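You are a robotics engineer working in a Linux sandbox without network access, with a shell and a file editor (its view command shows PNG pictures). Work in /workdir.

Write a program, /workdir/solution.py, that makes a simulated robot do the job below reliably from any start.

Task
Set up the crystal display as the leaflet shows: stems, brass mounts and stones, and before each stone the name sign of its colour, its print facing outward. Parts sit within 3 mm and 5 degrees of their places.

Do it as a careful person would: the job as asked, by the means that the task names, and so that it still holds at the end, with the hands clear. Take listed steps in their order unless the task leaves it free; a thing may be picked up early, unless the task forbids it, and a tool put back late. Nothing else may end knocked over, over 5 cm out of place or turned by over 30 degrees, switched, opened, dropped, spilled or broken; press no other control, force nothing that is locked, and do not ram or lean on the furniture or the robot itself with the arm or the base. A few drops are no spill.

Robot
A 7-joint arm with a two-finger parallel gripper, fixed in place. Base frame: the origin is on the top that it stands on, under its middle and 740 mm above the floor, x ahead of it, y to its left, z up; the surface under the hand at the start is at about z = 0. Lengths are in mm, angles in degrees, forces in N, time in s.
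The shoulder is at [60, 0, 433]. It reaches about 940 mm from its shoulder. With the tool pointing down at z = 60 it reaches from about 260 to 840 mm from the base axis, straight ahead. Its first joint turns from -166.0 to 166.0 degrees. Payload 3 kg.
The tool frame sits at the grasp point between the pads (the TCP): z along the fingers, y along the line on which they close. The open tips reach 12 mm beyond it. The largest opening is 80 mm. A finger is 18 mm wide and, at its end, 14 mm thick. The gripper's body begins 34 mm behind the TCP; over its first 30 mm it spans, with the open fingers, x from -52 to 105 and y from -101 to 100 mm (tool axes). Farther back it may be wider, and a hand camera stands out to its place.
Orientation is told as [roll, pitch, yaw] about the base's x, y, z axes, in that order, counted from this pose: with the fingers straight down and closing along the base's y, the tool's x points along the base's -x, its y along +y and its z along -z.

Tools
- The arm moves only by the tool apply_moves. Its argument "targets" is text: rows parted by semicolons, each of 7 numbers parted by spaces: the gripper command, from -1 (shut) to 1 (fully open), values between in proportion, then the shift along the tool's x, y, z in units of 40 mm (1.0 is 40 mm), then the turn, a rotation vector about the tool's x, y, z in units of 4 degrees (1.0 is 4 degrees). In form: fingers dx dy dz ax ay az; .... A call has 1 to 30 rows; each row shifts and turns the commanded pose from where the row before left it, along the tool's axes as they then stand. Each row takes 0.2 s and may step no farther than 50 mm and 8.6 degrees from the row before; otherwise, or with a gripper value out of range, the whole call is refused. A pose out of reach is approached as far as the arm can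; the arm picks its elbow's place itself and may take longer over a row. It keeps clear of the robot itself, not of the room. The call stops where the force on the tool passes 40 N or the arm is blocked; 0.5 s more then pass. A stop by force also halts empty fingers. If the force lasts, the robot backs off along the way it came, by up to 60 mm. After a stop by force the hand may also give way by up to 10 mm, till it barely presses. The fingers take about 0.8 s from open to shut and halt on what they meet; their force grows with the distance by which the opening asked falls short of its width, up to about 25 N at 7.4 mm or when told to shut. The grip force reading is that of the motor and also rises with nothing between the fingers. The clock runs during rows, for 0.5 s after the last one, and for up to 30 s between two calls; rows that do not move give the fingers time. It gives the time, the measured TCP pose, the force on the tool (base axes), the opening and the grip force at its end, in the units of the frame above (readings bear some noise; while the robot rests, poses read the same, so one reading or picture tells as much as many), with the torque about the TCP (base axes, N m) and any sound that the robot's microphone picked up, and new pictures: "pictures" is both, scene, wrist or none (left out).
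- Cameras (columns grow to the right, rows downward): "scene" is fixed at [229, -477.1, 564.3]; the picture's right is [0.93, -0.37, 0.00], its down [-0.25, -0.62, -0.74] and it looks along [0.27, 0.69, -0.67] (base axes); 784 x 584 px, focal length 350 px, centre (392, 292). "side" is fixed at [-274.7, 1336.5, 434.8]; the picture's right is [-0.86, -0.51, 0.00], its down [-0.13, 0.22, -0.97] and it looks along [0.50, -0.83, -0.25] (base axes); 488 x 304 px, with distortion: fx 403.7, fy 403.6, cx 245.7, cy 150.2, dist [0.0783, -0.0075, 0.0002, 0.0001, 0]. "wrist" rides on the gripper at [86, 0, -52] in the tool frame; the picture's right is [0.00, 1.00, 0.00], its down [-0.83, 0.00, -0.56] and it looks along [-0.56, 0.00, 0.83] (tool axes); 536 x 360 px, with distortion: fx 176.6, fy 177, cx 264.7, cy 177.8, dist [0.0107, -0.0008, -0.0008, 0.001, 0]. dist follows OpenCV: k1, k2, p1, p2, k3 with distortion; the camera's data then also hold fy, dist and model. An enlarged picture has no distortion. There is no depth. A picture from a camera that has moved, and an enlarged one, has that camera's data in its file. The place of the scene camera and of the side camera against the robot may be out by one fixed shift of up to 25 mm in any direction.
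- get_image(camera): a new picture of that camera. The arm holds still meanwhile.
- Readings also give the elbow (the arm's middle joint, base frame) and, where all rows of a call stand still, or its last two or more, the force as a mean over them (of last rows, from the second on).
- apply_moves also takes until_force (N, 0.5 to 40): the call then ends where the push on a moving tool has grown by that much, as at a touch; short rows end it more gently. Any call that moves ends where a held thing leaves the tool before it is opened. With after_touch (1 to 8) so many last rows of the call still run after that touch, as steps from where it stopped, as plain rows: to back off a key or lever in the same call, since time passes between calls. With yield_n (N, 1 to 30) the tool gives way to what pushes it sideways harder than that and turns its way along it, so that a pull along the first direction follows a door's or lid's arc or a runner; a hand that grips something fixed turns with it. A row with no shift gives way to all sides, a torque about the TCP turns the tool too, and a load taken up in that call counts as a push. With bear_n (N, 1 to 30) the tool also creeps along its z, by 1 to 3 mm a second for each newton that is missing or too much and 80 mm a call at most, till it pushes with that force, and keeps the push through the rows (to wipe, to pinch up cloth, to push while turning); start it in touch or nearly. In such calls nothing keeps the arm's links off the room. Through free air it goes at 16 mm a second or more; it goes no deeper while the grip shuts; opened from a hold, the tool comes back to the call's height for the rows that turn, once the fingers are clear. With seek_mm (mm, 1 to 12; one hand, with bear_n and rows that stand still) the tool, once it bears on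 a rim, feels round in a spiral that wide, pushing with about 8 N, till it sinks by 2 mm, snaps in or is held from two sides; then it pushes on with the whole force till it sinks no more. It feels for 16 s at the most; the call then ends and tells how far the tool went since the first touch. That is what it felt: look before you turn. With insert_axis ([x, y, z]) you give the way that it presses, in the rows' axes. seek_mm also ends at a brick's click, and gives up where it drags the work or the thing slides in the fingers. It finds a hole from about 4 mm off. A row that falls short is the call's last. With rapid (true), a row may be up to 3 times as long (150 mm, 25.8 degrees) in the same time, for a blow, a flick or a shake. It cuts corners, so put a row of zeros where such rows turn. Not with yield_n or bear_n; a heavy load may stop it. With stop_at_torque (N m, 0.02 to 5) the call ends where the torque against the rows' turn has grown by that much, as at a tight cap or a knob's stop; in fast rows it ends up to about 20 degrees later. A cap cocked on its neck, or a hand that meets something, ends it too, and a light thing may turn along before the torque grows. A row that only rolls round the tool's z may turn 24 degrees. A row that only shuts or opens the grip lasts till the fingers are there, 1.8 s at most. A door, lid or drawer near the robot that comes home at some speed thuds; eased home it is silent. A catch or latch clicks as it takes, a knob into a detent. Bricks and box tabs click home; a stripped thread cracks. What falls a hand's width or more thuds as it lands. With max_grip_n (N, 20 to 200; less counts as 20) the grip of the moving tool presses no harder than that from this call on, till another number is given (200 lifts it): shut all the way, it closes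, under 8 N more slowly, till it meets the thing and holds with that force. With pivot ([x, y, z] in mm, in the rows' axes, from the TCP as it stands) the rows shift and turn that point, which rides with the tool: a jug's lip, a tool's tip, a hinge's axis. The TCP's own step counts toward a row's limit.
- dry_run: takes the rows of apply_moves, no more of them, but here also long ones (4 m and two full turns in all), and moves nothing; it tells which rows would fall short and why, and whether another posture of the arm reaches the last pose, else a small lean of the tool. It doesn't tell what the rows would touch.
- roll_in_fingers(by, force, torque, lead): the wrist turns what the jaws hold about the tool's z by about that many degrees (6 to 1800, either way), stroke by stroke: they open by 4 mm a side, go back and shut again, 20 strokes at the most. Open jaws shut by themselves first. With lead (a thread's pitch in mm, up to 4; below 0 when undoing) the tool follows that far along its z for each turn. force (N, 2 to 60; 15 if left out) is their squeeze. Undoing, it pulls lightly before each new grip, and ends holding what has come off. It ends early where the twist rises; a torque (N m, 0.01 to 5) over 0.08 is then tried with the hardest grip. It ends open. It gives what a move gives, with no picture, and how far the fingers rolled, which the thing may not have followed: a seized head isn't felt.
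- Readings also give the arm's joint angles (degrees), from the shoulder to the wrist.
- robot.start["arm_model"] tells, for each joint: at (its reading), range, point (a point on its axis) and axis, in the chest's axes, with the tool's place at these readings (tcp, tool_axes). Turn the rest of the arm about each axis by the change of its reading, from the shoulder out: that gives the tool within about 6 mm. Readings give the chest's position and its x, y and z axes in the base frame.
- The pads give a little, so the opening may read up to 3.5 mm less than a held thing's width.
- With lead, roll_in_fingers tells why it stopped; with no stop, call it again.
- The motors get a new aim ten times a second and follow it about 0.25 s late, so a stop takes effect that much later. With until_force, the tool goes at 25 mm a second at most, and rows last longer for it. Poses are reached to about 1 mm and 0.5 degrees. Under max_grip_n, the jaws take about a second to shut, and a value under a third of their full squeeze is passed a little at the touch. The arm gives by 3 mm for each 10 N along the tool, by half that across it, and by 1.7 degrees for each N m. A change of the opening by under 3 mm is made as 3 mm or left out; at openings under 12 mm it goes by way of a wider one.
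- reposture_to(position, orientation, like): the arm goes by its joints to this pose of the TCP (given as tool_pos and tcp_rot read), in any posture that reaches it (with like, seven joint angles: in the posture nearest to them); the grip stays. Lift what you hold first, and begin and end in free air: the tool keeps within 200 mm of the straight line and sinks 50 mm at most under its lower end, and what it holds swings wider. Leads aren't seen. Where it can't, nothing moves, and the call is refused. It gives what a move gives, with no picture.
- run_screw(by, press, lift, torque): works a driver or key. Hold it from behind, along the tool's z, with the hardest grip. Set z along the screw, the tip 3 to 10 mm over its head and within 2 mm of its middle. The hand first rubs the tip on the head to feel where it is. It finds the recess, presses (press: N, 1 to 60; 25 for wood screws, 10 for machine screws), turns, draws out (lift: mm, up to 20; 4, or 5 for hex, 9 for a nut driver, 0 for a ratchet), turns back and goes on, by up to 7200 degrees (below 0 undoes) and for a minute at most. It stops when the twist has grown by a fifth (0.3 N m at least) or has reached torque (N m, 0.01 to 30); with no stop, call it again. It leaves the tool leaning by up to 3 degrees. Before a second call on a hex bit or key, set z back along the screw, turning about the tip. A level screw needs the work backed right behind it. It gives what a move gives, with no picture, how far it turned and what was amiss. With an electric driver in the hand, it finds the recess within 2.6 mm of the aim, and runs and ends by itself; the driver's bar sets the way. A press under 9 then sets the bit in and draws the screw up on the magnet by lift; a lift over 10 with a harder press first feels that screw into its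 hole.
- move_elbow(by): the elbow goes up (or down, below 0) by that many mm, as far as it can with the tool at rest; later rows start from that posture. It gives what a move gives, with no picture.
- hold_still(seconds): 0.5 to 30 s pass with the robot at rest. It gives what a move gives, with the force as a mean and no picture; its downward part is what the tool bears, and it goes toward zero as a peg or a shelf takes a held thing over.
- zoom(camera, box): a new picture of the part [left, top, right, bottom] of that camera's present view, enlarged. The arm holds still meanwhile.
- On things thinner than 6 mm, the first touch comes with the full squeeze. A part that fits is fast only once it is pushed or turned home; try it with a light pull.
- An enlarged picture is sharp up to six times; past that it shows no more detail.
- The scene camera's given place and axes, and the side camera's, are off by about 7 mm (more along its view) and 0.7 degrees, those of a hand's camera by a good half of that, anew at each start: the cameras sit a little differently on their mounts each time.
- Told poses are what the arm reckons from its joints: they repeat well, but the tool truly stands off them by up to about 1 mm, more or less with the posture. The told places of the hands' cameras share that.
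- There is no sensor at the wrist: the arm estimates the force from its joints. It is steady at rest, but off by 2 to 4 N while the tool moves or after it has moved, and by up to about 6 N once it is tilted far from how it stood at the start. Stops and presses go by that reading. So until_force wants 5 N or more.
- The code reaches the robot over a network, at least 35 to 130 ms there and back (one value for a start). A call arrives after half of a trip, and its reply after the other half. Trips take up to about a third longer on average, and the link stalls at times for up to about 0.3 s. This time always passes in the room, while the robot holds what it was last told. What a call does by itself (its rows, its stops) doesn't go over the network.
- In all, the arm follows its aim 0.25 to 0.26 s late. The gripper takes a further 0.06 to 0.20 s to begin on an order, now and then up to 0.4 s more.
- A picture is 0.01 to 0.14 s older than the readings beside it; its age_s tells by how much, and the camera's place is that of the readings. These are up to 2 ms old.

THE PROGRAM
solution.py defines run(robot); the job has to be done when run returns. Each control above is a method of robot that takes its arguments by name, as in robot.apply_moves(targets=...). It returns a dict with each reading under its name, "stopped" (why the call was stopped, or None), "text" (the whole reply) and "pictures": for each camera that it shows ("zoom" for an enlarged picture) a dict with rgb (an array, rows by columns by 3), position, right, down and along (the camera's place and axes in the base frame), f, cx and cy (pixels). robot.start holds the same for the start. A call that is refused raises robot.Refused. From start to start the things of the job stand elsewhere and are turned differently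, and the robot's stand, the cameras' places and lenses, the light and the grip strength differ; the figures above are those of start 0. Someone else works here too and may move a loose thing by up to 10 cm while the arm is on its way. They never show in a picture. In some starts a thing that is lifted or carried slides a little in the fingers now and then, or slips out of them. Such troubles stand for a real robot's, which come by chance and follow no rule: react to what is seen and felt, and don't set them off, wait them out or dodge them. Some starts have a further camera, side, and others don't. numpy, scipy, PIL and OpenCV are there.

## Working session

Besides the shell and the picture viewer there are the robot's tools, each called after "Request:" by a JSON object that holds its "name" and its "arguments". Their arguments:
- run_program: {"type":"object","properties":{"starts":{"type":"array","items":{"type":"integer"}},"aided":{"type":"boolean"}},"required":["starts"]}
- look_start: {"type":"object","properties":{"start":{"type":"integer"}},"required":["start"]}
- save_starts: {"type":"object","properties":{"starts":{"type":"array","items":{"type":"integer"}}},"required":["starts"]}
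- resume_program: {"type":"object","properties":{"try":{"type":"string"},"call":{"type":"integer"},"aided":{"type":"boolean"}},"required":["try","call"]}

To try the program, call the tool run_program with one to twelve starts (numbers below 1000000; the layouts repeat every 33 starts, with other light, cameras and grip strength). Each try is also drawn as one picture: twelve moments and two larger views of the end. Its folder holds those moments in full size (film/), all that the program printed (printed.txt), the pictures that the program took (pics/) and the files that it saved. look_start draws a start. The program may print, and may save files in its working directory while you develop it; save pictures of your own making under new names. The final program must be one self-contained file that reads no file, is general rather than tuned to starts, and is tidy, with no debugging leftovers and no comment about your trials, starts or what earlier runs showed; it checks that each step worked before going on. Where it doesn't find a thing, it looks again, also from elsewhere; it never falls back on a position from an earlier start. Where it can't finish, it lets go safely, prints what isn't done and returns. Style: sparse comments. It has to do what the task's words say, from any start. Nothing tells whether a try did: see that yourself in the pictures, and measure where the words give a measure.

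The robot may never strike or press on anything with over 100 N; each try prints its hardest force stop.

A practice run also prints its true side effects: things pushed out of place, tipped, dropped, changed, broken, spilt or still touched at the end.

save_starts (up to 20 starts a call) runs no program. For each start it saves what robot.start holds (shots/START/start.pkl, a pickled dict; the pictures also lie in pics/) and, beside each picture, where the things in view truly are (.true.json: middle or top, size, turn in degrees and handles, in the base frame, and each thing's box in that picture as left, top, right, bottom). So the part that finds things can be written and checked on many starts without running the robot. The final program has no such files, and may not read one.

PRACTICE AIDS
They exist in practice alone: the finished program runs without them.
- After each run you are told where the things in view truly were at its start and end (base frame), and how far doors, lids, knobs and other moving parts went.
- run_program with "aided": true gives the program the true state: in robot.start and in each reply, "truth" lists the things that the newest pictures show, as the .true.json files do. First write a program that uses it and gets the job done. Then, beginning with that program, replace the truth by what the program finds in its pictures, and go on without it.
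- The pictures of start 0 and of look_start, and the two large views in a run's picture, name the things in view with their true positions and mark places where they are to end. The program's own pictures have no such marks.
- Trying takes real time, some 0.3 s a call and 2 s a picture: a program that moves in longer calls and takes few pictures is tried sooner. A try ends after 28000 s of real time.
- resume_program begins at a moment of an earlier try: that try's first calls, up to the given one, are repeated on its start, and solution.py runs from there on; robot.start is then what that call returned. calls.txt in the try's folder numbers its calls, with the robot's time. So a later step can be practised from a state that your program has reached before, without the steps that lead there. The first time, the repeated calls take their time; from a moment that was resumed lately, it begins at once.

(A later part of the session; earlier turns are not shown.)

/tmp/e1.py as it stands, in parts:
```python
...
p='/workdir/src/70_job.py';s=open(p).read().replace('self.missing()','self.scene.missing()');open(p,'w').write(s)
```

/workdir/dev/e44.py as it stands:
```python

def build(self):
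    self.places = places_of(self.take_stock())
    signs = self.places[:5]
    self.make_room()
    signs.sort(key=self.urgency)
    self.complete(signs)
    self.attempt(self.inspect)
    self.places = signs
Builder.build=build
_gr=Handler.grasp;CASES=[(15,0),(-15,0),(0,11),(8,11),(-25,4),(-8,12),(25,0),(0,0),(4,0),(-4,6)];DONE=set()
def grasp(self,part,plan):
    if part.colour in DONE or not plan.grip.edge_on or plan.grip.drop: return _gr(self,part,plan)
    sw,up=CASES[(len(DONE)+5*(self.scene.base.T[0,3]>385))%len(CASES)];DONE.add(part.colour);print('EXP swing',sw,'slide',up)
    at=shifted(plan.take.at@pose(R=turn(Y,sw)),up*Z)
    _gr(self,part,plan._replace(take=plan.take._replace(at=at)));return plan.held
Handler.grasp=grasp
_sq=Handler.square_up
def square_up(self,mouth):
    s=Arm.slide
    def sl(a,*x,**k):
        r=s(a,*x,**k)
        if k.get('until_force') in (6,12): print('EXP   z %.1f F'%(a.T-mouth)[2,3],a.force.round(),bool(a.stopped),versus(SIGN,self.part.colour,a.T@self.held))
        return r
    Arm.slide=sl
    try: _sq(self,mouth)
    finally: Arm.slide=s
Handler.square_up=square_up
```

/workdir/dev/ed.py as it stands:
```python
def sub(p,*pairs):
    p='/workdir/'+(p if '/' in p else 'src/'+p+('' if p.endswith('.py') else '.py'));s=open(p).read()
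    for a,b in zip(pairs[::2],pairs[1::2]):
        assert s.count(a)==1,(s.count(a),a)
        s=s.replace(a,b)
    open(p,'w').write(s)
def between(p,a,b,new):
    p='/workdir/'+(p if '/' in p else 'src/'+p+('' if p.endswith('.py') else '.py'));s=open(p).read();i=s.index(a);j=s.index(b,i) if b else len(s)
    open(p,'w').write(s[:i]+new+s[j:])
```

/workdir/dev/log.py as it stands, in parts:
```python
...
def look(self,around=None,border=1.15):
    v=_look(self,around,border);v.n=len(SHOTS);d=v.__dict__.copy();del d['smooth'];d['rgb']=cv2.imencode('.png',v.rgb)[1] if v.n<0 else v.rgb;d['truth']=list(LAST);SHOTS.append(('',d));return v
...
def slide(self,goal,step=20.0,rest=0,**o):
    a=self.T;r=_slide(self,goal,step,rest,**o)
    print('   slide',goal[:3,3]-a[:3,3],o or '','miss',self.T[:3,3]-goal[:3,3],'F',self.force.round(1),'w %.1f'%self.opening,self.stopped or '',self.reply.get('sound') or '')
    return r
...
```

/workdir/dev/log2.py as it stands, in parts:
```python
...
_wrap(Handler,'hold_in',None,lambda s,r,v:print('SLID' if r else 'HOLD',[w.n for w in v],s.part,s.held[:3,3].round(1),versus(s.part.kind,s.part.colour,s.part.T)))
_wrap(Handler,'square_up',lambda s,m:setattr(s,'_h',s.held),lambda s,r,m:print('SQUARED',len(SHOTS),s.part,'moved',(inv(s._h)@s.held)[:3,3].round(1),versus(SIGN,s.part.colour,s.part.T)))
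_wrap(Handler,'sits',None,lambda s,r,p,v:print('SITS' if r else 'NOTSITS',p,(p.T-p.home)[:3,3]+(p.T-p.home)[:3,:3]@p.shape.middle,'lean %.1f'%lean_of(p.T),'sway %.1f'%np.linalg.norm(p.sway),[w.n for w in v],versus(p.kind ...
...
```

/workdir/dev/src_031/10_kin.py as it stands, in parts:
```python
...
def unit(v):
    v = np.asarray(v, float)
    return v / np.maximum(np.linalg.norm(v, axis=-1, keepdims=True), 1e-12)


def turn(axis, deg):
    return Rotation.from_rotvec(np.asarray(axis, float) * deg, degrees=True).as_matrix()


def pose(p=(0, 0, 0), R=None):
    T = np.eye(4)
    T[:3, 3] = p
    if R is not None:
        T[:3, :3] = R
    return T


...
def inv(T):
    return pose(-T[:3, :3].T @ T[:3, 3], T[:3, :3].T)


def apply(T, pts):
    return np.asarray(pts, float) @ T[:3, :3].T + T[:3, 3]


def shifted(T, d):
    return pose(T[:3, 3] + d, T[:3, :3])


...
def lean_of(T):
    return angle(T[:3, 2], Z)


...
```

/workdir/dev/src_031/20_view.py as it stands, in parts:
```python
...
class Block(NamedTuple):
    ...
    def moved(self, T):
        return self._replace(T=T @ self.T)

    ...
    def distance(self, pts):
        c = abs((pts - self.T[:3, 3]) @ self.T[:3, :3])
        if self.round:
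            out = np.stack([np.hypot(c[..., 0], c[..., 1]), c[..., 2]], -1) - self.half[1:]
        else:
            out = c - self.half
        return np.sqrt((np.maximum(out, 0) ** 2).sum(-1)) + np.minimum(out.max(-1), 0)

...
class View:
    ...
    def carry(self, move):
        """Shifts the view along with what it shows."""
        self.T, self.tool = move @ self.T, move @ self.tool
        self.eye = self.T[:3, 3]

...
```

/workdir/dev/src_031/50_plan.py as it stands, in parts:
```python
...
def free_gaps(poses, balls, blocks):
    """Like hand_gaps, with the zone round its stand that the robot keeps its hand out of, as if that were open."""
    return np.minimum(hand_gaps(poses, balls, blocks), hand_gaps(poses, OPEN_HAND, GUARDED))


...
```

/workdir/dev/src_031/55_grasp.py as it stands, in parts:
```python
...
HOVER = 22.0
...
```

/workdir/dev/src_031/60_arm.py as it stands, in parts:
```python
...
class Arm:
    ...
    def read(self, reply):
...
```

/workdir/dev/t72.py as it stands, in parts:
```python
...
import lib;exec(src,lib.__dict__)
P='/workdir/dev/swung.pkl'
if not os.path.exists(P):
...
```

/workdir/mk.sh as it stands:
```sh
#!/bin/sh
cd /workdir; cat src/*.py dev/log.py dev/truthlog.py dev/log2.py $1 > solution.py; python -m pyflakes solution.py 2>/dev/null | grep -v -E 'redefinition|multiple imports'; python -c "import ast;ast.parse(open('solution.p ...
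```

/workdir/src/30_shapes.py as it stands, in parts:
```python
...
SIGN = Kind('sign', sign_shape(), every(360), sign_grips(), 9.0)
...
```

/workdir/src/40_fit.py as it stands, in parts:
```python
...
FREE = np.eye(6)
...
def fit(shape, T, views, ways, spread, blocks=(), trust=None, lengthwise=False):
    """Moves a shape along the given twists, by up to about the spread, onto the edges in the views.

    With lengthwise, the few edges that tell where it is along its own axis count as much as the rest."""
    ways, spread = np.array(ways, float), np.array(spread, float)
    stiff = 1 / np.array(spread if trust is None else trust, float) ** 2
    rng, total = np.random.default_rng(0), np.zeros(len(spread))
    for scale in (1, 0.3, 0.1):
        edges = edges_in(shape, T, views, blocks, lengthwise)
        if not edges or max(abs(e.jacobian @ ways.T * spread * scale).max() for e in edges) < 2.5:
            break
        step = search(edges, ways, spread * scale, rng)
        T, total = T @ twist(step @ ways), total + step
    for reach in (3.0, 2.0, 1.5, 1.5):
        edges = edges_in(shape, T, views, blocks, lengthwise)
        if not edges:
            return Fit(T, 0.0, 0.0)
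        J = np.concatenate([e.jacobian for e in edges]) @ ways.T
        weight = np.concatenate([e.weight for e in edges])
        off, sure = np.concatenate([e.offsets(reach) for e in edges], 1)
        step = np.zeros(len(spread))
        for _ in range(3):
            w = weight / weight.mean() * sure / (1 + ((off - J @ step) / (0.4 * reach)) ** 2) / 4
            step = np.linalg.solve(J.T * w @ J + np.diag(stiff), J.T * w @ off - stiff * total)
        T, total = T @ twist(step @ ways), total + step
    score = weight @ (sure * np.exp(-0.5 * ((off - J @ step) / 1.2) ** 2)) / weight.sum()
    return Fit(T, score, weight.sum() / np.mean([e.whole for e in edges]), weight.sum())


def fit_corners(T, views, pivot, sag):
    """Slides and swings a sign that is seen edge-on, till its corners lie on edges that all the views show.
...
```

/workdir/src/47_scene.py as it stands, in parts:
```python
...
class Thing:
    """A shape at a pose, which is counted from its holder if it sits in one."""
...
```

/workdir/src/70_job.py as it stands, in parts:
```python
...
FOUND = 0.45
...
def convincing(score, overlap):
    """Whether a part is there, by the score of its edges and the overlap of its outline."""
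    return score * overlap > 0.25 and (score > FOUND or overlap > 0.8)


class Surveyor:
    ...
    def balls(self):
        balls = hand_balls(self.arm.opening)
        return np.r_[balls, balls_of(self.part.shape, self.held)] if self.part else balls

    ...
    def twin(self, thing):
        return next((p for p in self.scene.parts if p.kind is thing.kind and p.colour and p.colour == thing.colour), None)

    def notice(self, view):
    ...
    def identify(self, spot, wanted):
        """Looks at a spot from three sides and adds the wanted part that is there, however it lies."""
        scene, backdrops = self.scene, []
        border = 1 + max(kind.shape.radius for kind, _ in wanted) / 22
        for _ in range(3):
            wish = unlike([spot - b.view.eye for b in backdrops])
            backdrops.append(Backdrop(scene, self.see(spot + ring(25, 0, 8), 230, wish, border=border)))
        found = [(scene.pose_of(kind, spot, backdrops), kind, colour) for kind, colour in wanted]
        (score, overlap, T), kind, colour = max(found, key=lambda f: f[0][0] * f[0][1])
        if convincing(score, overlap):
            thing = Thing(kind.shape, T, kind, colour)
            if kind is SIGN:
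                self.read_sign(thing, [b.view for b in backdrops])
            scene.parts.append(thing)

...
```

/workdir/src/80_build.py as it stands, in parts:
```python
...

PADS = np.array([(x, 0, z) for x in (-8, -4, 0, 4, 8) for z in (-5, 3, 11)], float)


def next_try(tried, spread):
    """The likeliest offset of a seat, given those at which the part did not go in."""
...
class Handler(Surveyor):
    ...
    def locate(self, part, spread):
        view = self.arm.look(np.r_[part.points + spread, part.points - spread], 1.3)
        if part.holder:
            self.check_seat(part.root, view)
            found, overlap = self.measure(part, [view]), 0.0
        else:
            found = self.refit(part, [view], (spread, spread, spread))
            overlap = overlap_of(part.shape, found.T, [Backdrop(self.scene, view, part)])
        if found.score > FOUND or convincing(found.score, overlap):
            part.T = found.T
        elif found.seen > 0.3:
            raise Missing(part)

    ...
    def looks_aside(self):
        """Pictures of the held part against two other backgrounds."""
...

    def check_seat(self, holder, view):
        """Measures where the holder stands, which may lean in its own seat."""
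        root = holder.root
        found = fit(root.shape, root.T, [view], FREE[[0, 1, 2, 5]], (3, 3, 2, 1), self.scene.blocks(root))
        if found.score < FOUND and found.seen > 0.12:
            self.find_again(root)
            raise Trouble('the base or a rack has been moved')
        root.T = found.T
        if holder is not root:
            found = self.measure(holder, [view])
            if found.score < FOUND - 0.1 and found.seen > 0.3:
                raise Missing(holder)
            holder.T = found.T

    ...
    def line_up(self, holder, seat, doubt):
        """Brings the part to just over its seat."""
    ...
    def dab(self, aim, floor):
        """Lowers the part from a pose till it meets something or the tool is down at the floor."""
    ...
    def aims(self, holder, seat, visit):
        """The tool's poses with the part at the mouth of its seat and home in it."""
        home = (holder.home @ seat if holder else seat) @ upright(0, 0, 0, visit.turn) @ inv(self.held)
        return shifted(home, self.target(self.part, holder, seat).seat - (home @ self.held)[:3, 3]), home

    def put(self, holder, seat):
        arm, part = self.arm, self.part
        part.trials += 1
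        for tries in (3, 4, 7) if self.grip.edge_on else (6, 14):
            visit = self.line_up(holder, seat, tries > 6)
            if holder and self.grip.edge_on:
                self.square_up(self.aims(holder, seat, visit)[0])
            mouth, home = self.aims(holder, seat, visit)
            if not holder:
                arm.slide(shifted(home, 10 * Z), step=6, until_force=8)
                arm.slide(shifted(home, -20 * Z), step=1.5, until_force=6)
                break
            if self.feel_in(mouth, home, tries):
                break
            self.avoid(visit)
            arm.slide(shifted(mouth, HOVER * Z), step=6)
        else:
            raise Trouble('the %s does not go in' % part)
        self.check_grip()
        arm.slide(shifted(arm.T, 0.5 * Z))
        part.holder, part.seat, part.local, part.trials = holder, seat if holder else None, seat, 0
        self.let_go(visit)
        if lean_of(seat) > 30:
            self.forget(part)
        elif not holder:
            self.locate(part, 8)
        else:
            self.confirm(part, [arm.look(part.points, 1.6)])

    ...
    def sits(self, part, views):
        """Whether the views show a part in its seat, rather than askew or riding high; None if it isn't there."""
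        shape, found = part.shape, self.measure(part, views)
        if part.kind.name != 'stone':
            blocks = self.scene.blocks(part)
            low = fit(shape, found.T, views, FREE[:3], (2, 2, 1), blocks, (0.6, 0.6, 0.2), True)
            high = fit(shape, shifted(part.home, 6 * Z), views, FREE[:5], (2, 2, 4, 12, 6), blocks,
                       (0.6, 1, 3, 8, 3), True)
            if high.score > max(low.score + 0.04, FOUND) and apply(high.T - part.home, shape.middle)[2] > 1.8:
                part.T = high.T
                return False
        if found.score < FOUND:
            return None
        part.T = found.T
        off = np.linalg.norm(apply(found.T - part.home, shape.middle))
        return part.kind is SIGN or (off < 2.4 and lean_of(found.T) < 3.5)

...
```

```bash
cd /workdir && cat > /tmp/ed2.py <<'E'
import sys;sys.path.insert(0,'/workdir/dev')
from ed import *
between('80_build','    def square_up','    def check_seat','''    def gauge(self, mouth):
        """Measures a held sign that is seen edge-on, after a touch beside its slot; tells whether it has swung."""
        arm, blocks = self.arm, self.scene.blocks(self.part, *self.scene.things[1:])
        sides = moved(mouth, np.outer((8, -8), unit(mouth[:3, 1] * [1, 1, 0])))
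        beside = sides[free_gaps(sides, self.balls(), blocks).argmax()]
        touched = self.dab(shifted(beside, HOVER * Z), mouth[2, 3] - 12) is not None and arm.stopped
        sag = (arm.T - mouth)[2, 3] if touched else 0.0
        arm.slide(shifted(arm.T, 14 * Z), step=5)
        views = self.looks_aside() + [arm.look(apply(arm.T @ self.held, SIGN.shape.points) - sag * Z, 1.6)]
        for view in views:
            view.carry(arm.T @ inv(view.tool))
        T = fit_corners(arm.T @ self.held, views, arm.T[:3, 3], sag)
        self.part.T = fit(SIGN.shape, T, views, FREE[:4], (1, 1, 1, 1), (), (0.4, 0.5, 0.3, 0.3), True).T
        self.held = self.taken = inv(arm.T) @ self.part.T
        return lean_of(self.part.T) > 3.5

''')
sub('80_build','''            visit = self.line_up(holder, seat, tries > 6)
            if holder and self.grip.edge_on:
                self.square_up(self.aims(holder, seat, visit)[0])
''','''            for _ in range(3):
                visit = self.line_up(holder, seat, tries > 6)
                if not (holder and self.grip.edge_on and self.gauge(self.aims(holder, seat, visit)[0])):
                    break
''')
between('80_build','        if part.kind.name != \'stone\':\n            blocks = self.scene.blocks(part)','        part.T = found.T\n        off = ','''        blocks, score = self.scene.blocks(part), found.score
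        if part.kind is SIGN:
            views = [v for v in views if abs(unit(part.middle - v.eye) @ part.T[:3, 0]) > 0.22] or views
        if part.kind.name != 'stone':
            low = fit(shape, found.T, views, FREE[:3], (2, 2, 1), blocks, (0.6, 0.6, 0.2), True)
            score = low.score if part.kind is SIGN else score
            starts = [pose(6 * Z)] + WEDGED * bool(part.kind is SIGN and score < FOUND)
            high = max((fit(shape, part.home @ T, views, FREE[:5], (2, 2, 4, 12, 6), blocks, (0.6, 1, 3, 8, 3), True)
                        for T in starts), key=lambda f: f.score)
            if high.score > max(low.score + 0.06, FOUND) and apply(high.T - part.home, shape.middle)[2] > 1.8:
                part.T = high.T
                return False
        if score < FOUND:
            return None
''')
sub('80_build','''for z in (-5, 3, 11)], float)
''','''for z in (-5, 3, 11)], float)
WEDGED = [pose(side * (25 - SIGN.depth / np.tan(np.radians(tilt))) * Y, turn(X, side * tilt)) @ pose(25 * side * Y)
          for side in (1, -1) for tilt in (14, 27)]
''')
sub('70_job','''        if convincing(score, overlap):
            thing = Thing(kind.shape, T, kind, colour)
''','''        thing = Thing(kind.shape, T, kind, colour)
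        if convincing(score, overlap) and all(b.distance(thing.middle) > 0 for p in scene.parts for b in p.blocks):
''')
sub('70_job','''        return next((p for p in self.scene.parts if p.kind is thing.kind and p.colour and p.colour == thing.colour), None)
''','''        twins = [p for p in self.scene.parts if p.kind is thing.kind and p.colour and p.colour == thing.colour]
        return twins[0] if twins else None
''')
E
python /tmp/ed2.py && sed -i "s/'square_up'/'gauge'/" dev/log2.py && python - <<'E'
s=open('/workdir/dev/e44.py').read();open('/workdir/dev/e44.py','w').write(s[:s.index('_sq=')])
E
./mk.sh dev/e44.py && echo built; sed -n 140,345p src/47_scene.py
```

```text
built
            a.reshape(u.shape).repeat(2, 0).repeat(2, 1)[:view.size[1], :view.size[0]]
            for a in (face, np.float32(depth * np.linalg.norm(ground - view.eye, axis=1)), clear))
        self.bare = clear & (self.face == 0)
        self.grey = mat_colour(view.smooth[self.bare]) if self.bare.sum() > 400 else scene.mat
        self.grain = np.median(self.depth) / view.focal[0]
        self.odd = self.oddness(scene.mat)
        self.patches = cv2.connectedComponents(np.uint8(ndimage.binary_opening(self.odd, np.ones((3, 3)))))[1]
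        proof = np.where(self.odd, 1, np.where(self.face == 0, -1, -0.4)) * (self.face >= 0)
        self.proof = cv2.GaussianBlur(np.float32(proof), (0, 0), max(1.0, 1.5 / self.grain))

    def oddness(self, mat):
        rgb, odd = self.view.smooth, self.face >= 0
        slack = np.ones((2 * int(2.5 / self.grain + 1.5) + 1,) * 2, np.uint8)
        for k in np.unique(self.face[odd]):
            near = cv2.dilate(np.uint8(self.face == k), slack) > 0
            for usual in [np.median(rgb[self.face == k], 0)] if k else [self.grey, mat]:
                d = np.log((rgb[near] + 6) / (usual + 6))
                if k:
                    warm, green = d[:, 0] - d[:, 2], d[:, 1] - (d[:, 0] + d[:, 2]) / 2
                    odd[near] &= (warm > 0.3) | (warm < -0.6) | (abs(green) > 0.12) | (d.min(1) > 0.3)
                else:
                    odd[near] &= (np.ptp(d, axis=1) > 0.33 - 0.3 * np.minimum(d.max(1), 0)) | (d.min(1) > 0.83)
        return odd

    def backs(self, pts):
        """From -1 to 1, how far the view bears out that something is at each point."""
        uv = self.view.project(pts)
        open_to_view = np.linalg.norm(pts - self.view.eye, axis=-1) < self.view.sample(uv, self.depth) + 3
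        return self.view.sample(uv, self.proof) * (open_to_view & self.view.inside(uv))

    def overlap(self, shape, T):
        drawn = silhouette(shape, T, self.view) & (self.face >= 0)
        patch = np.isin(self.patches, np.unique(self.patches[drawn])) & (self.patches > 0)
        return (drawn & patch).sum(), (drawn | patch).sum()

    def blobs(self, on_wood=False):
        """Patches of one colour that no known thing accounts for, the largest first."""
        view, names = self.view, list(HUES)
        free = self.face >= 0 if on_wood else self.bare
        hue, chroma = hue_and_chroma(view.smooth, self.grey)
        which = np.where(chroma > 0.2, hue_misses(hue).argmin(-1), names.index('yellow'))
        filled = ndimage.binary_fill_holes(free & self.odd)
        found = []
        for k, colour in enumerate(names):
            mask = ndimage.binary_opening(filled & (which == k), np.ones((2, 2)))
            count, labels, stats, middles = cv2.connectedComponentsWithStats(np.uint8(ndimage.binary_fill_holes(mask)))
            for i in np.nonzero(stats[1:, cv2.CC_STAT_AREA] > 12)[0] + 1:
                ray = view.rays(middles[i])[0]
                far = np.median(self.depth[labels == i]) - 12 / max(-ray[2], 0.3)
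                grain = far / view.focal[0]
                if stats[i, cv2.CC_STAT_AREA] * grain ** 2 > (130 if on_wood else 260):
                    found.append(Blob(view, labels == i, filled, free, colour, middles[i], view.eye + far * ray, grain))
        return sorted(found, key=lambda b: -b.mask.sum() * b.grain ** 2)


def laid_down(shape, R):
    """Turns that are each carried on by the least amount that brings a face of the shape to the bottom."""
    faces = shape.faces @ R.as_matrix().transpose(0, 2, 1)
    lowest = faces[np.arange(len(faces)), faces[:, :, 2].argmin(1)]
    return Rotation.from_rotvec(unit(np.cross(lowest, -Z)) * np.arccos(np.clip(-lowest[:, 2:], -1, 1))) * R


def trace(scene, shape, spot, backdrops, resting, count=240):
    """Unlike poses, the best first, at which a shape near a spot covers what the backdrops don't account for.

    If it is resting, it lies on one of its faces on the top under it."""
    rng, skin = np.random.default_rng(0), shape.skin(56) - shape.middle
    probes = np.concatenate([skin * (1 + by / np.maximum(abs(skin), 3)) for by in (-2, 3)])
    weights = np.repeat([1, -0.5], len(skin)) / len(skin)
    blocks = [b for b in scene.blocks() + scene.room if b.distance(spot) < shape.radius + 40]

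    def worth(R, p):
        axes = R.as_matrix().transpose(0, 2, 1)
        if resting:
            p[:, 2] = scene.top_under(p) - (skin @ axes)[:, :, 2].min(1)
        gap = np.min([b.distance(skin[:24] @ axes + p[:, None]).min(1) for b in blocks], 0)
        proof = np.mean([b.backs(probes @ axes + p[:, None]) @ weights for b in backdrops], 0)
        return proof - 0.02 * np.minimum(abs(gap), 8)

    R = laid_down(shape, Rotation.random(count, rng))
    p = spot + rng.normal(0, 0.4 * shape.radius, (count, 3)) * [1, 1, 0.3]
    best = worth(R, p)
    for k, size in enumerate(np.geomspace(1.5, 0.1, 80 if resting else 160)):
        steps = rng.normal(0, size, (count, 6)) * ([1, 1, 0, 0, 0, 1] if resting else rng.integers(0, 2, (count, 6)))
        other, elsewhere = Rotation.from_rotvec(steps[:, 3:] * 11 / shape.radius) * R, p + 7 * steps[:, :3]
        new = worth(other, elsewhere)
        R[new > best], p[new > best], best = other[new > best], elsewhere[new > best], np.maximum(new, best)
        if k % 20 == 19:
            order = np.argsort(-best)[np.arange(count) % (count * 3 // 4)]
            R, p, best = R[order], p[order], best[order]
    poses = []
    for i in np.argsort(-best):
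        T = pose(p[i], R[i].as_matrix()) @ pose(-shape.middle)
        pts = apply(T, skin + shape.middle)
        if all(angle(T[:3, 2], U[:3, 2]) > 20 or tree.query(pts)[0].max() > 9 for U, tree in poses):
            poses.append((T, KDTree(pts)))
        if len(poses) == 12:
            break
    return sorted((T for T, _ in poses), key=lambda T: -overlap_of(shape, T, backdrops))[:3]


def overlap_of(shape, T, backdrops):
    both, either = np.sum([b.overlap(shape, T) for b in backdrops], 0)
    return both / max(either, 1)


class Scene:
    """The table with its fixed things and the parts found so far."""

    def __init__(self, views):
        table, self.mat = find_table(views)
        self.table = table.T
        self.things, self.parts = [Thing(LEAFLET, find_leaflet(views, self.table, self.mat).T)], []
        for shape in (BASE, STEM_RACK, SIGN_RACK):
            self.things.append(Thing(shape, find_block(shape, views, self.table, self.mat, self.blocks()).T))
        self.leaflet, self.base, self.stem_rack, self.sign_rack = self.things
        self.room = [under(0), box((MAT_HALF[0] + 12, -2000, 0), (2000, 2000, 2000)).moved(self.table)]

    @property
    def low(self):
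        """The hand travels over this, as a part whose place is not known may even stand on a rack."""
        return under(max([68] + [kind.shape.height + STEM_RACK.height for kind, _ in self.missing()]))

    def missing(self):
        """The parts whose place is not known, as kind and colour."""
        wanted = list(INVENTORY)
        for part in self.parts:
            if (part.kind, part.colour) in wanted:
                wanted.remove((part.kind, part.colour))
        return wanted

    def tops(self):
        return [t.blocks[0] for t in self.things[1:]] + [LEAFLET_FOOT.moved(self.leaflet.T)]

    def top_under(self, pts):
        return np.max([(b.T[2, 3] + b.half[2]) * (b.distance(pts * [1, 1, 0] + b.T[2, 3] * Z) < 0)
                       for b in self.tops()], 0)

    def blocks(self, *without):
        return STAND + [b for t in self.things + self.parts if t not in without for b in t.blocks]

    @contextlib.contextmanager
    def supposing(self, moves):
        """Puts things, for a while, at other poses or into other holders and seats."""
        before = {thing: (thing.holder, thing.local) for thing in moves}
        for thing, where in moves.items():
            thing.holder, thing.local = where if isinstance(where, tuple) else (None, where)
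        try:
            yield
        finally:
            for thing, where in before.items():
                thing.holder, thing.local = where

    def on_mat(self, pts, border=0.0):
        return (abs(apply(inv(self.table), pts)[..., :2]) < MAT_HALF - border).all(-1)

    def mat_in(self, view):
        pts = mat_grid(self.table, 0, 12.0, 10).reshape(-1, 3)
        pts = pts[view.sees(pts, self.blocks())]
        return mat_colour(view.colours(pts)) if len(pts) > 30 else self.mat

    def explain(self, blob, views):
        """The mount or stone, upright on the mat, that fits a blob best, with the score of that fit."""
        best = 0.0, None
        for kind, colour in LOOSE:
            if may_be(kind, colour, blob.colour):
                shape = kind.shape
                x, y, _ = blob.view.on_level(blob.uv, shape.middle[2])[0]
                T = max((upright(x, y, 0, yaw) for yaw in np.arange(0, 360 / len(kind.turns), 15)),
                        key=lambda T: blob.overlap(shape, T))
                middle = apply(T, shape.middle)
                near = sorted(views, key=lambda v: np.linalg.norm(v.eye - middle) / v.focal[0])
                near = [v for v in near if v.sees(middle[None], self.blocks())[0]][:3] or [blob.view]
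                found = fit(shape, T, near, level_ways(shape, T), (12, 12, 12), self.blocks())
                thing = Thing(shape, found.T, kind, colour)
                best = max(best, (found.score * blob.overlap(shape, found.T), thing), key=lambda b: b[0])
        return best

    def pose_of(self, kind, spot, backdrops):
        """How a part near a spot lies: the edges' score, the outline's overlap and the pose."""
        shape, views, blocks = kind.shape, [b.view for b in backdrops], self.blocks()

        def refined(T, spread):
            ways = ways_in(pose(apply(T, shape.middle), T[:3, :3]), T, range(6))
            found = fit(shape, T, views, ways, spread, blocks, lengthwise=True)
            return found.score * min(1, found.seen / 0.8), overlap_of(shape, found.T, backdrops), found.T

        def merit(guess):
            return guess[0] * (0.5 + guess[1])

        wide = (4, 4, 5, 10, 10, 10 if kind is SIGN else 180 / len(kind.turns))
        guesses = [refined(T, wide) for flat in (True, False) for T in trace(self, shape, spot, backdrops, flat)]
        T = max(guesses, key=merit)[2]
        guesses += [refined(T @ shape.over(axis), wide) for axis in (X, Y, Z)]
        score, overlap, T = refined(max(guesses, key=merit)[2], (2, 2, 2, 4, 4, 4))
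        return score, overlap, self.settled(kind, T)

    def settled(self, kind, T):
        """The pose laid flat on the top under it, if it nearly is so; a round part gets its y level."""
        shape, middle = kind.shape, apply(T, kind.shape.middle)
        R = laid_down(shape, Rotation.from_matrix(T[None, :3, :3])).as_matrix()[0]
        flat = pose(middle, R) @ pose(-shape.middle)
        flat = shifted(flat, (self.top_under(middle) - apply(flat, shape.points)[:, 2].min()) * Z)
        if np.linalg.norm(apply(flat - T, shape.points), axis=1).max() < 3:
            T = flat
        return T @ upright(0, 0, 0, np.degrees(np.arctan2(T[2, 1], T[2, 0])) * kind.round)
```

```bash
cd /workdir && cat > /tmp/ed3.py <<'E'
import sys;sys.path.insert(0,'/workdir/dev')
from ed import *
sub('70_job','''        if convincing(score, overlap) and all(b.distance(thing.middle) > 0 for p in scene.parts for b in p.blocks):
''','''        known = any(b.distance(thing.middle) < 1 for p in scene.parts if p.kind is kind for b in p.blocks)
        if convincing(score, overlap) and not known:
''')
E
python /tmp/ed3.py && ./mk.sh dev/e44.py && echo built
```

```text
built
```

Request:
{"name": "run_program", "arguments": {"starts": [134,138,143,147], "aided": true}}

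```text
start 134: the program ran to its end; ended at 454 s after 318 calls; force stops 0; side effects: none; picture: runs/034_start134/film.png
truly, at the start (base frame, mm): short brass stem middle [316.0, 264.0, 42.0], turned -43.0 degrees; brass mount middle [483.0, 82.0, 13.0], turned -18.0 degrees; purple amethyst stone middle [849.0, -290.0, 33.0], turned -75.0 degrees; purple name sign middle [605.0, -203.0, 28.0], turned -55.0 degrees; medium brass stem middle [244.0, 332.0, 57.0], turned -43.0 degrees; brass mount middle [262.0, -17.0, 13.0], turned -83.0 degrees; pink rose quartz stone middle [630.0, -355.0, 22.0], turned 109.0 degrees; pink name sign middle [670.0, -157.0, 28.0], turned -55.0 degrees; long brass stem middle [207.0, 366.0, 72.0], turned -43.0 degrees; brass mount middle [124.0, 300.0, 13.0], turned 141.0 degrees; green malachite stone middle [850.0, -164.0, 29.0], turned -111.0 degrees; green name sign middle [539.0, -249.0, 28.0], turned -55.0 degrees; medium brass stem middle [353.0, 229.0, 57.0], turned -43.0 degrees; brass mount middle [456.0, 358.0, 13.0], turned 89.0 degrees; blue lapis stone middle [709.0, -251.0, 35.0], turned -28.0 degrees; blue name sign middle [637.0, -180.0, 28.0], turned -55.0 degrees
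truly, at the end (base frame, mm): short brass stem middle [316.0, 264.0, 42.0], turned -43.0 degrees; brass mount middle [483.0, 82.0, 13.0], turned -18.0 degrees; purple amethyst stone middle [849.0, -290.0, 33.0], turned -75.0 degrees; purple name sign middle [320.0, 29.0, 40.0], turned -45.0 degrees; medium brass stem middle [244.0, 332.0, 57.0], turned -43.0 degrees; brass mount middle [262.0, -17.0, 13.0], turned -83.0 degrees; pink rose quartz stone middle [630.0, -355.0, 22.0], turned 109.0 degrees; pink name sign middle [363.0, -15.0, 40.0], turned -45.0 degrees; long brass stem middle [207.0, 366.0, 72.0], turned -43.0 degrees; brass mount middle [124.0, 300.0, 13.0], turned 141.0 degrees; green malachite stone middle [850.0, -164.0, 29.0], turned -111.0 degrees; green name sign middle [407.0, -59.0, 40.0], turned -45.0 degrees; medium brass stem middle [353.0, 229.0, 57.0], turned -43.0 degrees; brass mount middle [456.0, 358.0, 13.0], turned 89.0 degrees; blue lapis stone middle [709.0, -251.0, 35.0], turned -28.0 degrees; blue name sign middle [451.0, -104.0, 40.0], turned -45.0 degrees

start 138: the program ran to its end; ended at 567 s after 407 calls; force stops 0; side effects: none; picture: runs/034_start138/film.png
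truly, at the start (base frame, mm): short brass stem middle [251.0, 335.0, 42.0], turned -44.0 degrees; brass mount middle [464.0, 116.0, 13.0], turned -59.0 degrees; purple amethyst stone middle [529.0, 39.0, 33.0], turned -148.0 degrees; purple name sign middle [573.0, -54.0, 28.0], turned -45.0 degrees; medium brass stem middle [179.0, 405.0, 57.0], turned -44.0 degrees; brass mount middle [217.0, -18.0, 13.0], turned 155.0 degrees; pink rose quartz stone middle [755.0, 70.0, 22.0], turned -102.0 degrees; pink name sign middle [630.0, 3.0, 28.0], turned -45.0 degrees; long brass stem middle [143.0, 439.0, 72.0], turned -44.0 degrees; brass mount middle [59.0, 457.0, 13.0], turned 27.0 degrees; green malachite stone middle [621.0, -216.0, 29.0], turned 35.0 degrees; green name sign middle [517.0, -111.0, 28.0], turned -45.0 degrees; medium brass stem middle [286.0, 300.0, 57.0], turned -44.0 degrees; brass mount middle [175.0, 165.0, 13.0], turned -10.0 degrees; blue lapis stone middle [537.0, -317.0, 35.0], turned 84.0 degrees; blue name sign middle [601.0, -26.0, 28.0], turned -45.0 degrees
truly, at the end (base frame, mm): short brass stem middle [251.0, 335.0, 42.0], turned -44.0 degrees; brass mount middle [464.0, 116.0, 13.0], turned -59.0 degrees; purple amethyst stone middle [529.0, 39.0, 33.0], turned -148.0 degrees; purple name sign middle [249.0, 99.0, 40.0], turned -45.0 degrees; medium brass stem middle [179.0, 405.0, 57.0], turned -44.0 degrees; brass mount middle [217.0, -18.0, 13.0], turned 155.0 degrees; pink rose quartz stone middle [755.0, 70.0, 22.0], turned -102.0 degrees; pink name sign middle [292.0, 55.0, 40.0], turned -45.0 degrees; long brass stem middle [143.0, 439.0, 72.0], turned -44.0 degrees; brass mount middle [59.0, 457.0, 13.0], turned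 27.0 degrees; green malachite stone middle [621.0, -216.0, 29.0], turned 35.0 degrees; green name sign middle [336.0, 11.0, 40.0], turned -45.0 degrees; medium brass stem middle [286.0, 300.0, 57.0], turned -44.0 degrees; brass mount middle [175.0, 165.0, 13.0], turned -10.0 degrees; blue lapis stone middle [537.0, -317.0, 35.0], turned 84.0 degrees; blue name sign middle [380.0, -33.0, 40.0], turned -45.0 degrees

start 143: the program ran to its end; ended at 444 s after 326 calls; force stops 2, the hardest at 40 N; side effects: none; picture: runs/034_start143/film.png
truly, at the start (base frame, mm): short brass stem middle [301.0, 279.0, 42.0], turned -45.0 degrees; brass mount middle [391.0, 363.0, 13.0], turned 148.0 degrees; purple amethyst stone middle [784.0, -132.0, 33.0], turned -37.0 degrees; purple name sign middle [604.0, -150.0, 28.0], turned -43.0 degrees; medium brass stem middle [230.0, 350.0, 57.0], turned -45.0 degrees; brass mount middle [424.0, 176.0, 13.0], turned -80.0 degrees; pink rose quartz stone middle [729.0, -193.0, 22.0], turned -56.0 degrees; pink name sign middle [658.0, -92.0, 28.0], turned -43.0 degrees; long brass stem middle [194.0, 385.0, 72.0], turned -45.0 degrees; brass mount middle [53.0, 294.0, 13.0], turned 170.0 degrees; green malachite stone middle [863.0, -197.0, 29.0], turned -178.0 degrees; green name sign middle [549.0, -209.0, 28.0], turned -43.0 degrees; medium brass stem middle [336.0, 244.0, 57.0], turned -45.0 degrees; brass mount middle [90.0, 416.0, 13.0], turned -62.0 degrees; blue lapis stone middle [437.0, -275.0, 35.0], turned -95.0 degrees; blue name sign middle [631.0, -121.0, 28.0], turned -43.0 degrees
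truly, at the end (base frame, mm): short brass stem middle [301.0, 279.0, 42.0], turned -45.0 degrees; brass mount middle [391.0, 363.0, 13.0], turned 148.0 degrees; purple amethyst stone middle [784.0, -132.0, 33.0], turned -37.0 degrees; purple name sign middle [284.0, 64.0, 40.0], turned -45.0 degrees; medium brass stem middle [230.0, 350.0, 57.0], turned -45.0 degrees; brass mount middle [424.0, 176.0, 13.0], turned -80.0 degrees; pink rose quartz stone middle [729.0, -193.0, 22.0], turned -56.0 degrees; pink name sign middle [328.0, 20.0, 40.0], turned -45.0 degrees; long brass stem middle [194.0, 385.0, 72.0], turned -45.0 degrees; brass mount middle [53.0, 294.0, 13.0], turned 170.0 degrees; green malachite stone middle [863.0, -197.0, 29.0], turned -178.0 degrees; green name sign middle [372.0, -24.0, 40.0], turned -45.0 degrees; medium brass stem middle [336.0, 244.0, 57.0], turned -45.0 degrees; brass mount middle [90.0, 416.0, 13.0], turned -62.0 degrees; blue lapis stone middle [437.0, -275.0, 35.0], turned -95.0 degrees; blue name sign middle [416.0, -68.0, 40.0], turned -45.0 degrees

start 147: the program ran to its end; ended at 569 s after 424 calls; force stops 0; side effects: none; picture: runs/034_start147/film.png
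truly, at the start (base frame, mm): short brass stem middle [298.0, 205.0, 42.0], turned -94.0 degrees; brass mount middle [377.0, 149.0, 13.0], turned -170.0 degrees; purple amethyst stone middle [141.0, -247.0, 33.0], turned -15.0 degrees; purple name sign middle [319.0, -406.0, 28.0], turned -81.0 degrees; medium brass stem middle [304.0, 305.0, 57.0], turned -94.0 degrees; brass mount middle [223.0, 104.0, 13.0], turned -7.0 degrees; pink rose quartz stone middle [324.0, -655.0, 22.0], turned -70.0 degrees; pink name sign middle [399.0, -394.0, 28.0], turned -81.0 degrees; long brass stem middle [307.0, 355.0, 72.0], turned -94.0 degrees; brass mount middle [429.0, -127.0, 13.0], turned 110.0 degrees; green malachite stone middle [361.0, -527.0, 29.0], turned -6.0 degrees; green name sign middle [240.0, -418.0, 28.0], turned -81.0 degrees; medium brass stem middle [295.0, 155.0, 57.0], turned -94.0 degrees; brass mount middle [393.0, 83.0, 13.0], turned -146.0 degrees; blue lapis stone middle [507.0, -411.0, 35.0], turned -121.0 degrees; blue name sign middle [359.0, -400.0, 28.0], turned -81.0 degrees
truly, at the end (base frame, mm): short brass stem middle [298.0, 205.0, 42.0], turned -94.0 degrees; brass mount middle [377.0, 149.0, 13.0], turned -170.0 degrees; purple amethyst stone middle [141.0, -247.0, 33.0], turned -15.0 degrees; purple name sign middle [246.0, -6.0, 40.0], turned -90.0 degrees; medium brass stem middle [304.0, 305.0, 57.0], turned -94.0 degrees; brass mount middle [223.0, 104.0, 13.0], turned -7.0 degrees; pink rose quartz stone middle [324.0, -655.0, 22.0], turned -70.0 degrees; pink name sign middle [246.0, -68.0, 40.0], turned -90.0 degrees; long brass stem middle [307.0, 355.0, 72.0], turned -94.0 degrees; brass mount middle [429.0,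 -127.0, 13.0], turned 110.0 degrees; green malachite stone middle [361.0, -527.0, 29.0], turned -6.0 degrees; green name sign middle [246.0, -130.0, 40.0], turned -90.0 degrees; medium brass stem middle [295.0, 155.0, 57.0], turned -94.0 degrees; brass mount middle [393.0, 83.0, 13.0], turned -146.0 degrees; blue lapis stone middle [507.0, -411.0, 35.0], turned -121.0 degrees; blue name sign middle [246.0, -192.0, 40.0], turned -90.0 degrees
```

```bash
cd /workdir && for s in 134 138 143 147; do echo == $s; grep -E 'EXP sw|SQUARED|Trouble|FEEL|40 N' runs/034_start$s/printed.txt | sed -E 's/  +/ /g; s/\[[^]]*\] toolx \[[^]]*\]//; s/ sign moved \[[^]]*\]//' | cut -c1-150; done; grep -B6 -A2 -E 'passed|40 N|over 40' runs/034_start143/printed.txt | cut -c1-220 | head -40
```

```text
== 134
EXP swing -8 slide 12
SQUARED 30 green err [-0.3 0. 0.5] lean 8/7
SQUARED 35 green err [-0.1 -0. 0.1] lean 1/0
FEEL green sign True  pecks 1
EXP swing 25 slide 0
SQUARED 45 purple err [ 3.8 -3.8 -3.6] lean 15/25
SQUARED 50 purple err [ 1.8 -2.4 -4.1] lean 2/10
FEEL purple sign True  pecks 1
EXP swing 0 slide 0
SQUARED 60 yellow lean 0/?
FEEL yellow sign True  pecks 1
EXP swing 4 slide 0
SQUARED 70 pink err [ 0.4 -0.3 -0.4] lean 3/4
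FEEL pink sign True  pecks 1
EXP swing -4 slide 6
SQUARED 80 blue err [ 0.4 -0.3 0.8] lean 4/4
SQUARED 85 blue err [-0.2 0.1 0.6] lean 0/0
FEEL blue sign True  pecks 1
== 138
EXP swing 15 slide 0
SQUARED 32 green err [-0.8 0.7 0.4] lean 13/14
SQUARED 37 green err [ 0.2 -0.4 1. ] lean 0/0
FEEL green sign True  pecks 1
EXP swing -15 slide 0
SQUARED 47 purple err [-0.4 -0.5 0.6] lean 15/14
SQUARED 52 purple err [-0.8 -1.4 1. ] lean 1/0
FEEL purple sign True  pecks 1
EXP swing 0 slide 11
SQUARED 62 yellow lean 1/?
FEEL yellow sign True  pecks 1
EXP swing 8 slide 11
SQUARED 72 pink err [ 0.1 -1.3 -0.4] lean 4/8
SQUARED 77 pink err [ 0.5 -0.7 -0.6] lean 0/3
FEEL pink sign True  pecks 1
EXP swing -25 slide 4
SQUARED 87 blue err [-0.5 1. 0.2] lean 25/25
Trouble: the blue sign sits too awkwardly in the fingers
Trouble: the blue sign sits too awkwardly in the fingers
SQUARED 92 blue err [-0.1 1.5 1. ] lean 0/1
FEEL blue sign True  pecks 1
SQUARED 102 blue err [0. 0. 0.4] lean 0/0
FEEL blue sign True  pecks 1
== 143
EXP swing -8 slide 12
 slide [ 0. 0. -34.48] {'until_force': 6} miss [ 1. 0.4 26.98] F [-0.5 1. -0.7] w 2.9 stopped in row 8: the force on the tool passed its limit at 40 N
SQUARED 31 green err [-1.4 -0.3 0.7] lean 9/9
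SQUARED 36 green err [-1.5 -0.2 0.2] lean 0/0
 slide [ 0. 0. -12.22] {'until_force': 7} miss [-0.2 0.1 6.12] F [ 1.2 0.6 -0.4] w 2.9 stopped in row 11: the force on the tool passed its limit at 40
FEEL green sign True  pecks 1
EXP swing 25 slide 0
SQUARED 46 purple err [-4. 3.1 -7.6] lean 2/25
FEEL purple sign True  pecks 1
EXP swing 0 slide 0
SQUARED 56 yellow lean 0/?
FEEL yellow sign True  pecks 1
EXP swing 4 slide 0
SQUARED 66 pink err [-1.1 -0.1 -0.6] lean 4/4
SQUARED 71 pink err [-0.9 -0.8 -1.1] lean 0/0
FEEL pink sign True  pecks 1
EXP swing -4 slide 6
SQUARED 81 blue err [-0.2 0.7 -0.3] lean 4/4
SQUARED 86 blue err [0.5 0.1 0.2] lean 0/0
FEEL blue sign True  pecks 1
== 147
EXP swing 15 slide 0
SQUARED 31 green err [ 1.1 -0.6 -3.7] lean 2/15
FEEL green sign True  pecks 1
Trouble: the green sign sits askew
SQUARED 43 green err [ 1. -1.1 -1.1] lean 1/0
FEEL green sign True  pecks 1
FEEL purple sign True  pecks 1
FEEL pink sign True  pecks 4
EXP swing -15 slide 0
SQUARED 67 yellow lean 4/?
SQUARED 72 yellow lean 2/?
FEEL yellow sign False  pecks 3
SQUARED 77 yellow lean 13/?
SQUARED 82 yellow lean 1/?
FEEL yellow sign True  pecks 3
EXP swing 0 slide 11
SQUARED 92 blue err [ 1.4 -1.6 -0. ] lean 0/0
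FEEL blue sign True  pecks 1
   slide [ -6.     4.28 -39.65] {'until_force': 8} miss [-0.2   0.72 -0.45] F [-0.4 -0.3  1. ] w 2.9  
   fit#27 check_seat BASE score 0.89 seen 0.22 d [-0.14 -0.03 -0.63] [0.   0.   0.04]
      truth green name sign [373. -16.  60.] yaw -45.0 tilt 8
   slide [ 5.71  4.91 -0.18] {'until_force': 8} miss [-0.31 -0.21  0.78] F [-1.7 -0.8 -1. ] w 2.9  
   slide [ 0.22  0.15 -0.39]  miss [-0.12 -0.05  0.09] F [-1.7 -0.4 -0.7] w 2.9  
      truth green name sign [374. -15.  52.] yaw -45.0 tilt 9
   slide [  0.     0.   -34.48] {'until_force': 6} miss [ 1.    0.4  26.98] F [-0.5  1.  -0.7] w 2.9 stopped in row 8: the force on the tool passed its limit at 40 N (the readings are from after the stop); the commanded 
      truth green name sign [374. -15.  67.] yaw -45.0 tilt 9
   slide [ 0.  0. 14.]  miss [-0.4 -0.1  0.8] F [-0.1  0.5 -2.4] w 2.9  
--
SQUARED 36 green sign moved [-0.2 -0.2 -0.2] err [-1.5 -0.2  0.2] lean 0/0
      truth green name sign [372. -24.  50.] yaw -45.0 tilt 0
   slide [ -4.86  -5.29 -11.92] {'until_force': 8} miss [ 0.26  0.09 -0.18] F [ 1.6  0.1 -0.8] w 2.9  
      truth green name sign [372. -24.  46.] yaw -45.0 tilt 0
   slide [ 0.    0.   -5.32] {'until_force': 6} miss [ 0.2  -0.1   0.72] F [ 1.3  0.8 -1. ] w 2.9  
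      truth green name sign [372. -24.  40.] yaw -45.0 tilt 0
   slide [  0.     0.   -12.22] {'until_force': 7} miss [-0.2   0.1   6.12] F [ 1.2  0.6 -0.4] w 2.9 stopped in row 11: the force on the tool passed its limit at 40 N (the readings are from after the stop); the commanded
FEEL green sign True [ 0.26  0.09 -8.88] toolx [-0.7  0.7] pecks 1
   slide [0.  0.  0.5]  miss [-0.2 -0.2  0.2] F [ 1.5  0.1 -0.8] w 2.9  
```

```bash
cd /workdir && ./mk.sh && echo built && cat dev/rep.sh
```

```text
built
#!/bin/sh
# rep.sh RUN : short report
for d in /workdir/runs/$1*; do echo "== ${d##*/}"; grep -E '^(EVAL|TILT|STROKE|SHOVE|FEEL|NOTSITS|Trouble|Not done|SLID|END|Trace|DRAG|TESTDROP|IDENT|SEARCHED F|READ|PUSH|RESCUE|DIG|PUT .* on mat|TAKE.* lean ([3-9][0-9]|1[0-9][0-9]) )|Error|REFUSED' $d/printed.txt | grep -v 'is not where it was' | sed -E 's/  +/ /g; s/\([^ ]*, .*\) tilt/tilt/; s/ t=[0-9]+//' | cut -c1-${2:-120} | awk '/^FEEL/{printf "%s%s ", $NF, ($0~/False/)?"x":""; next} {if($0!=last)print; last=$0}' | head -${3:-14}; done
```

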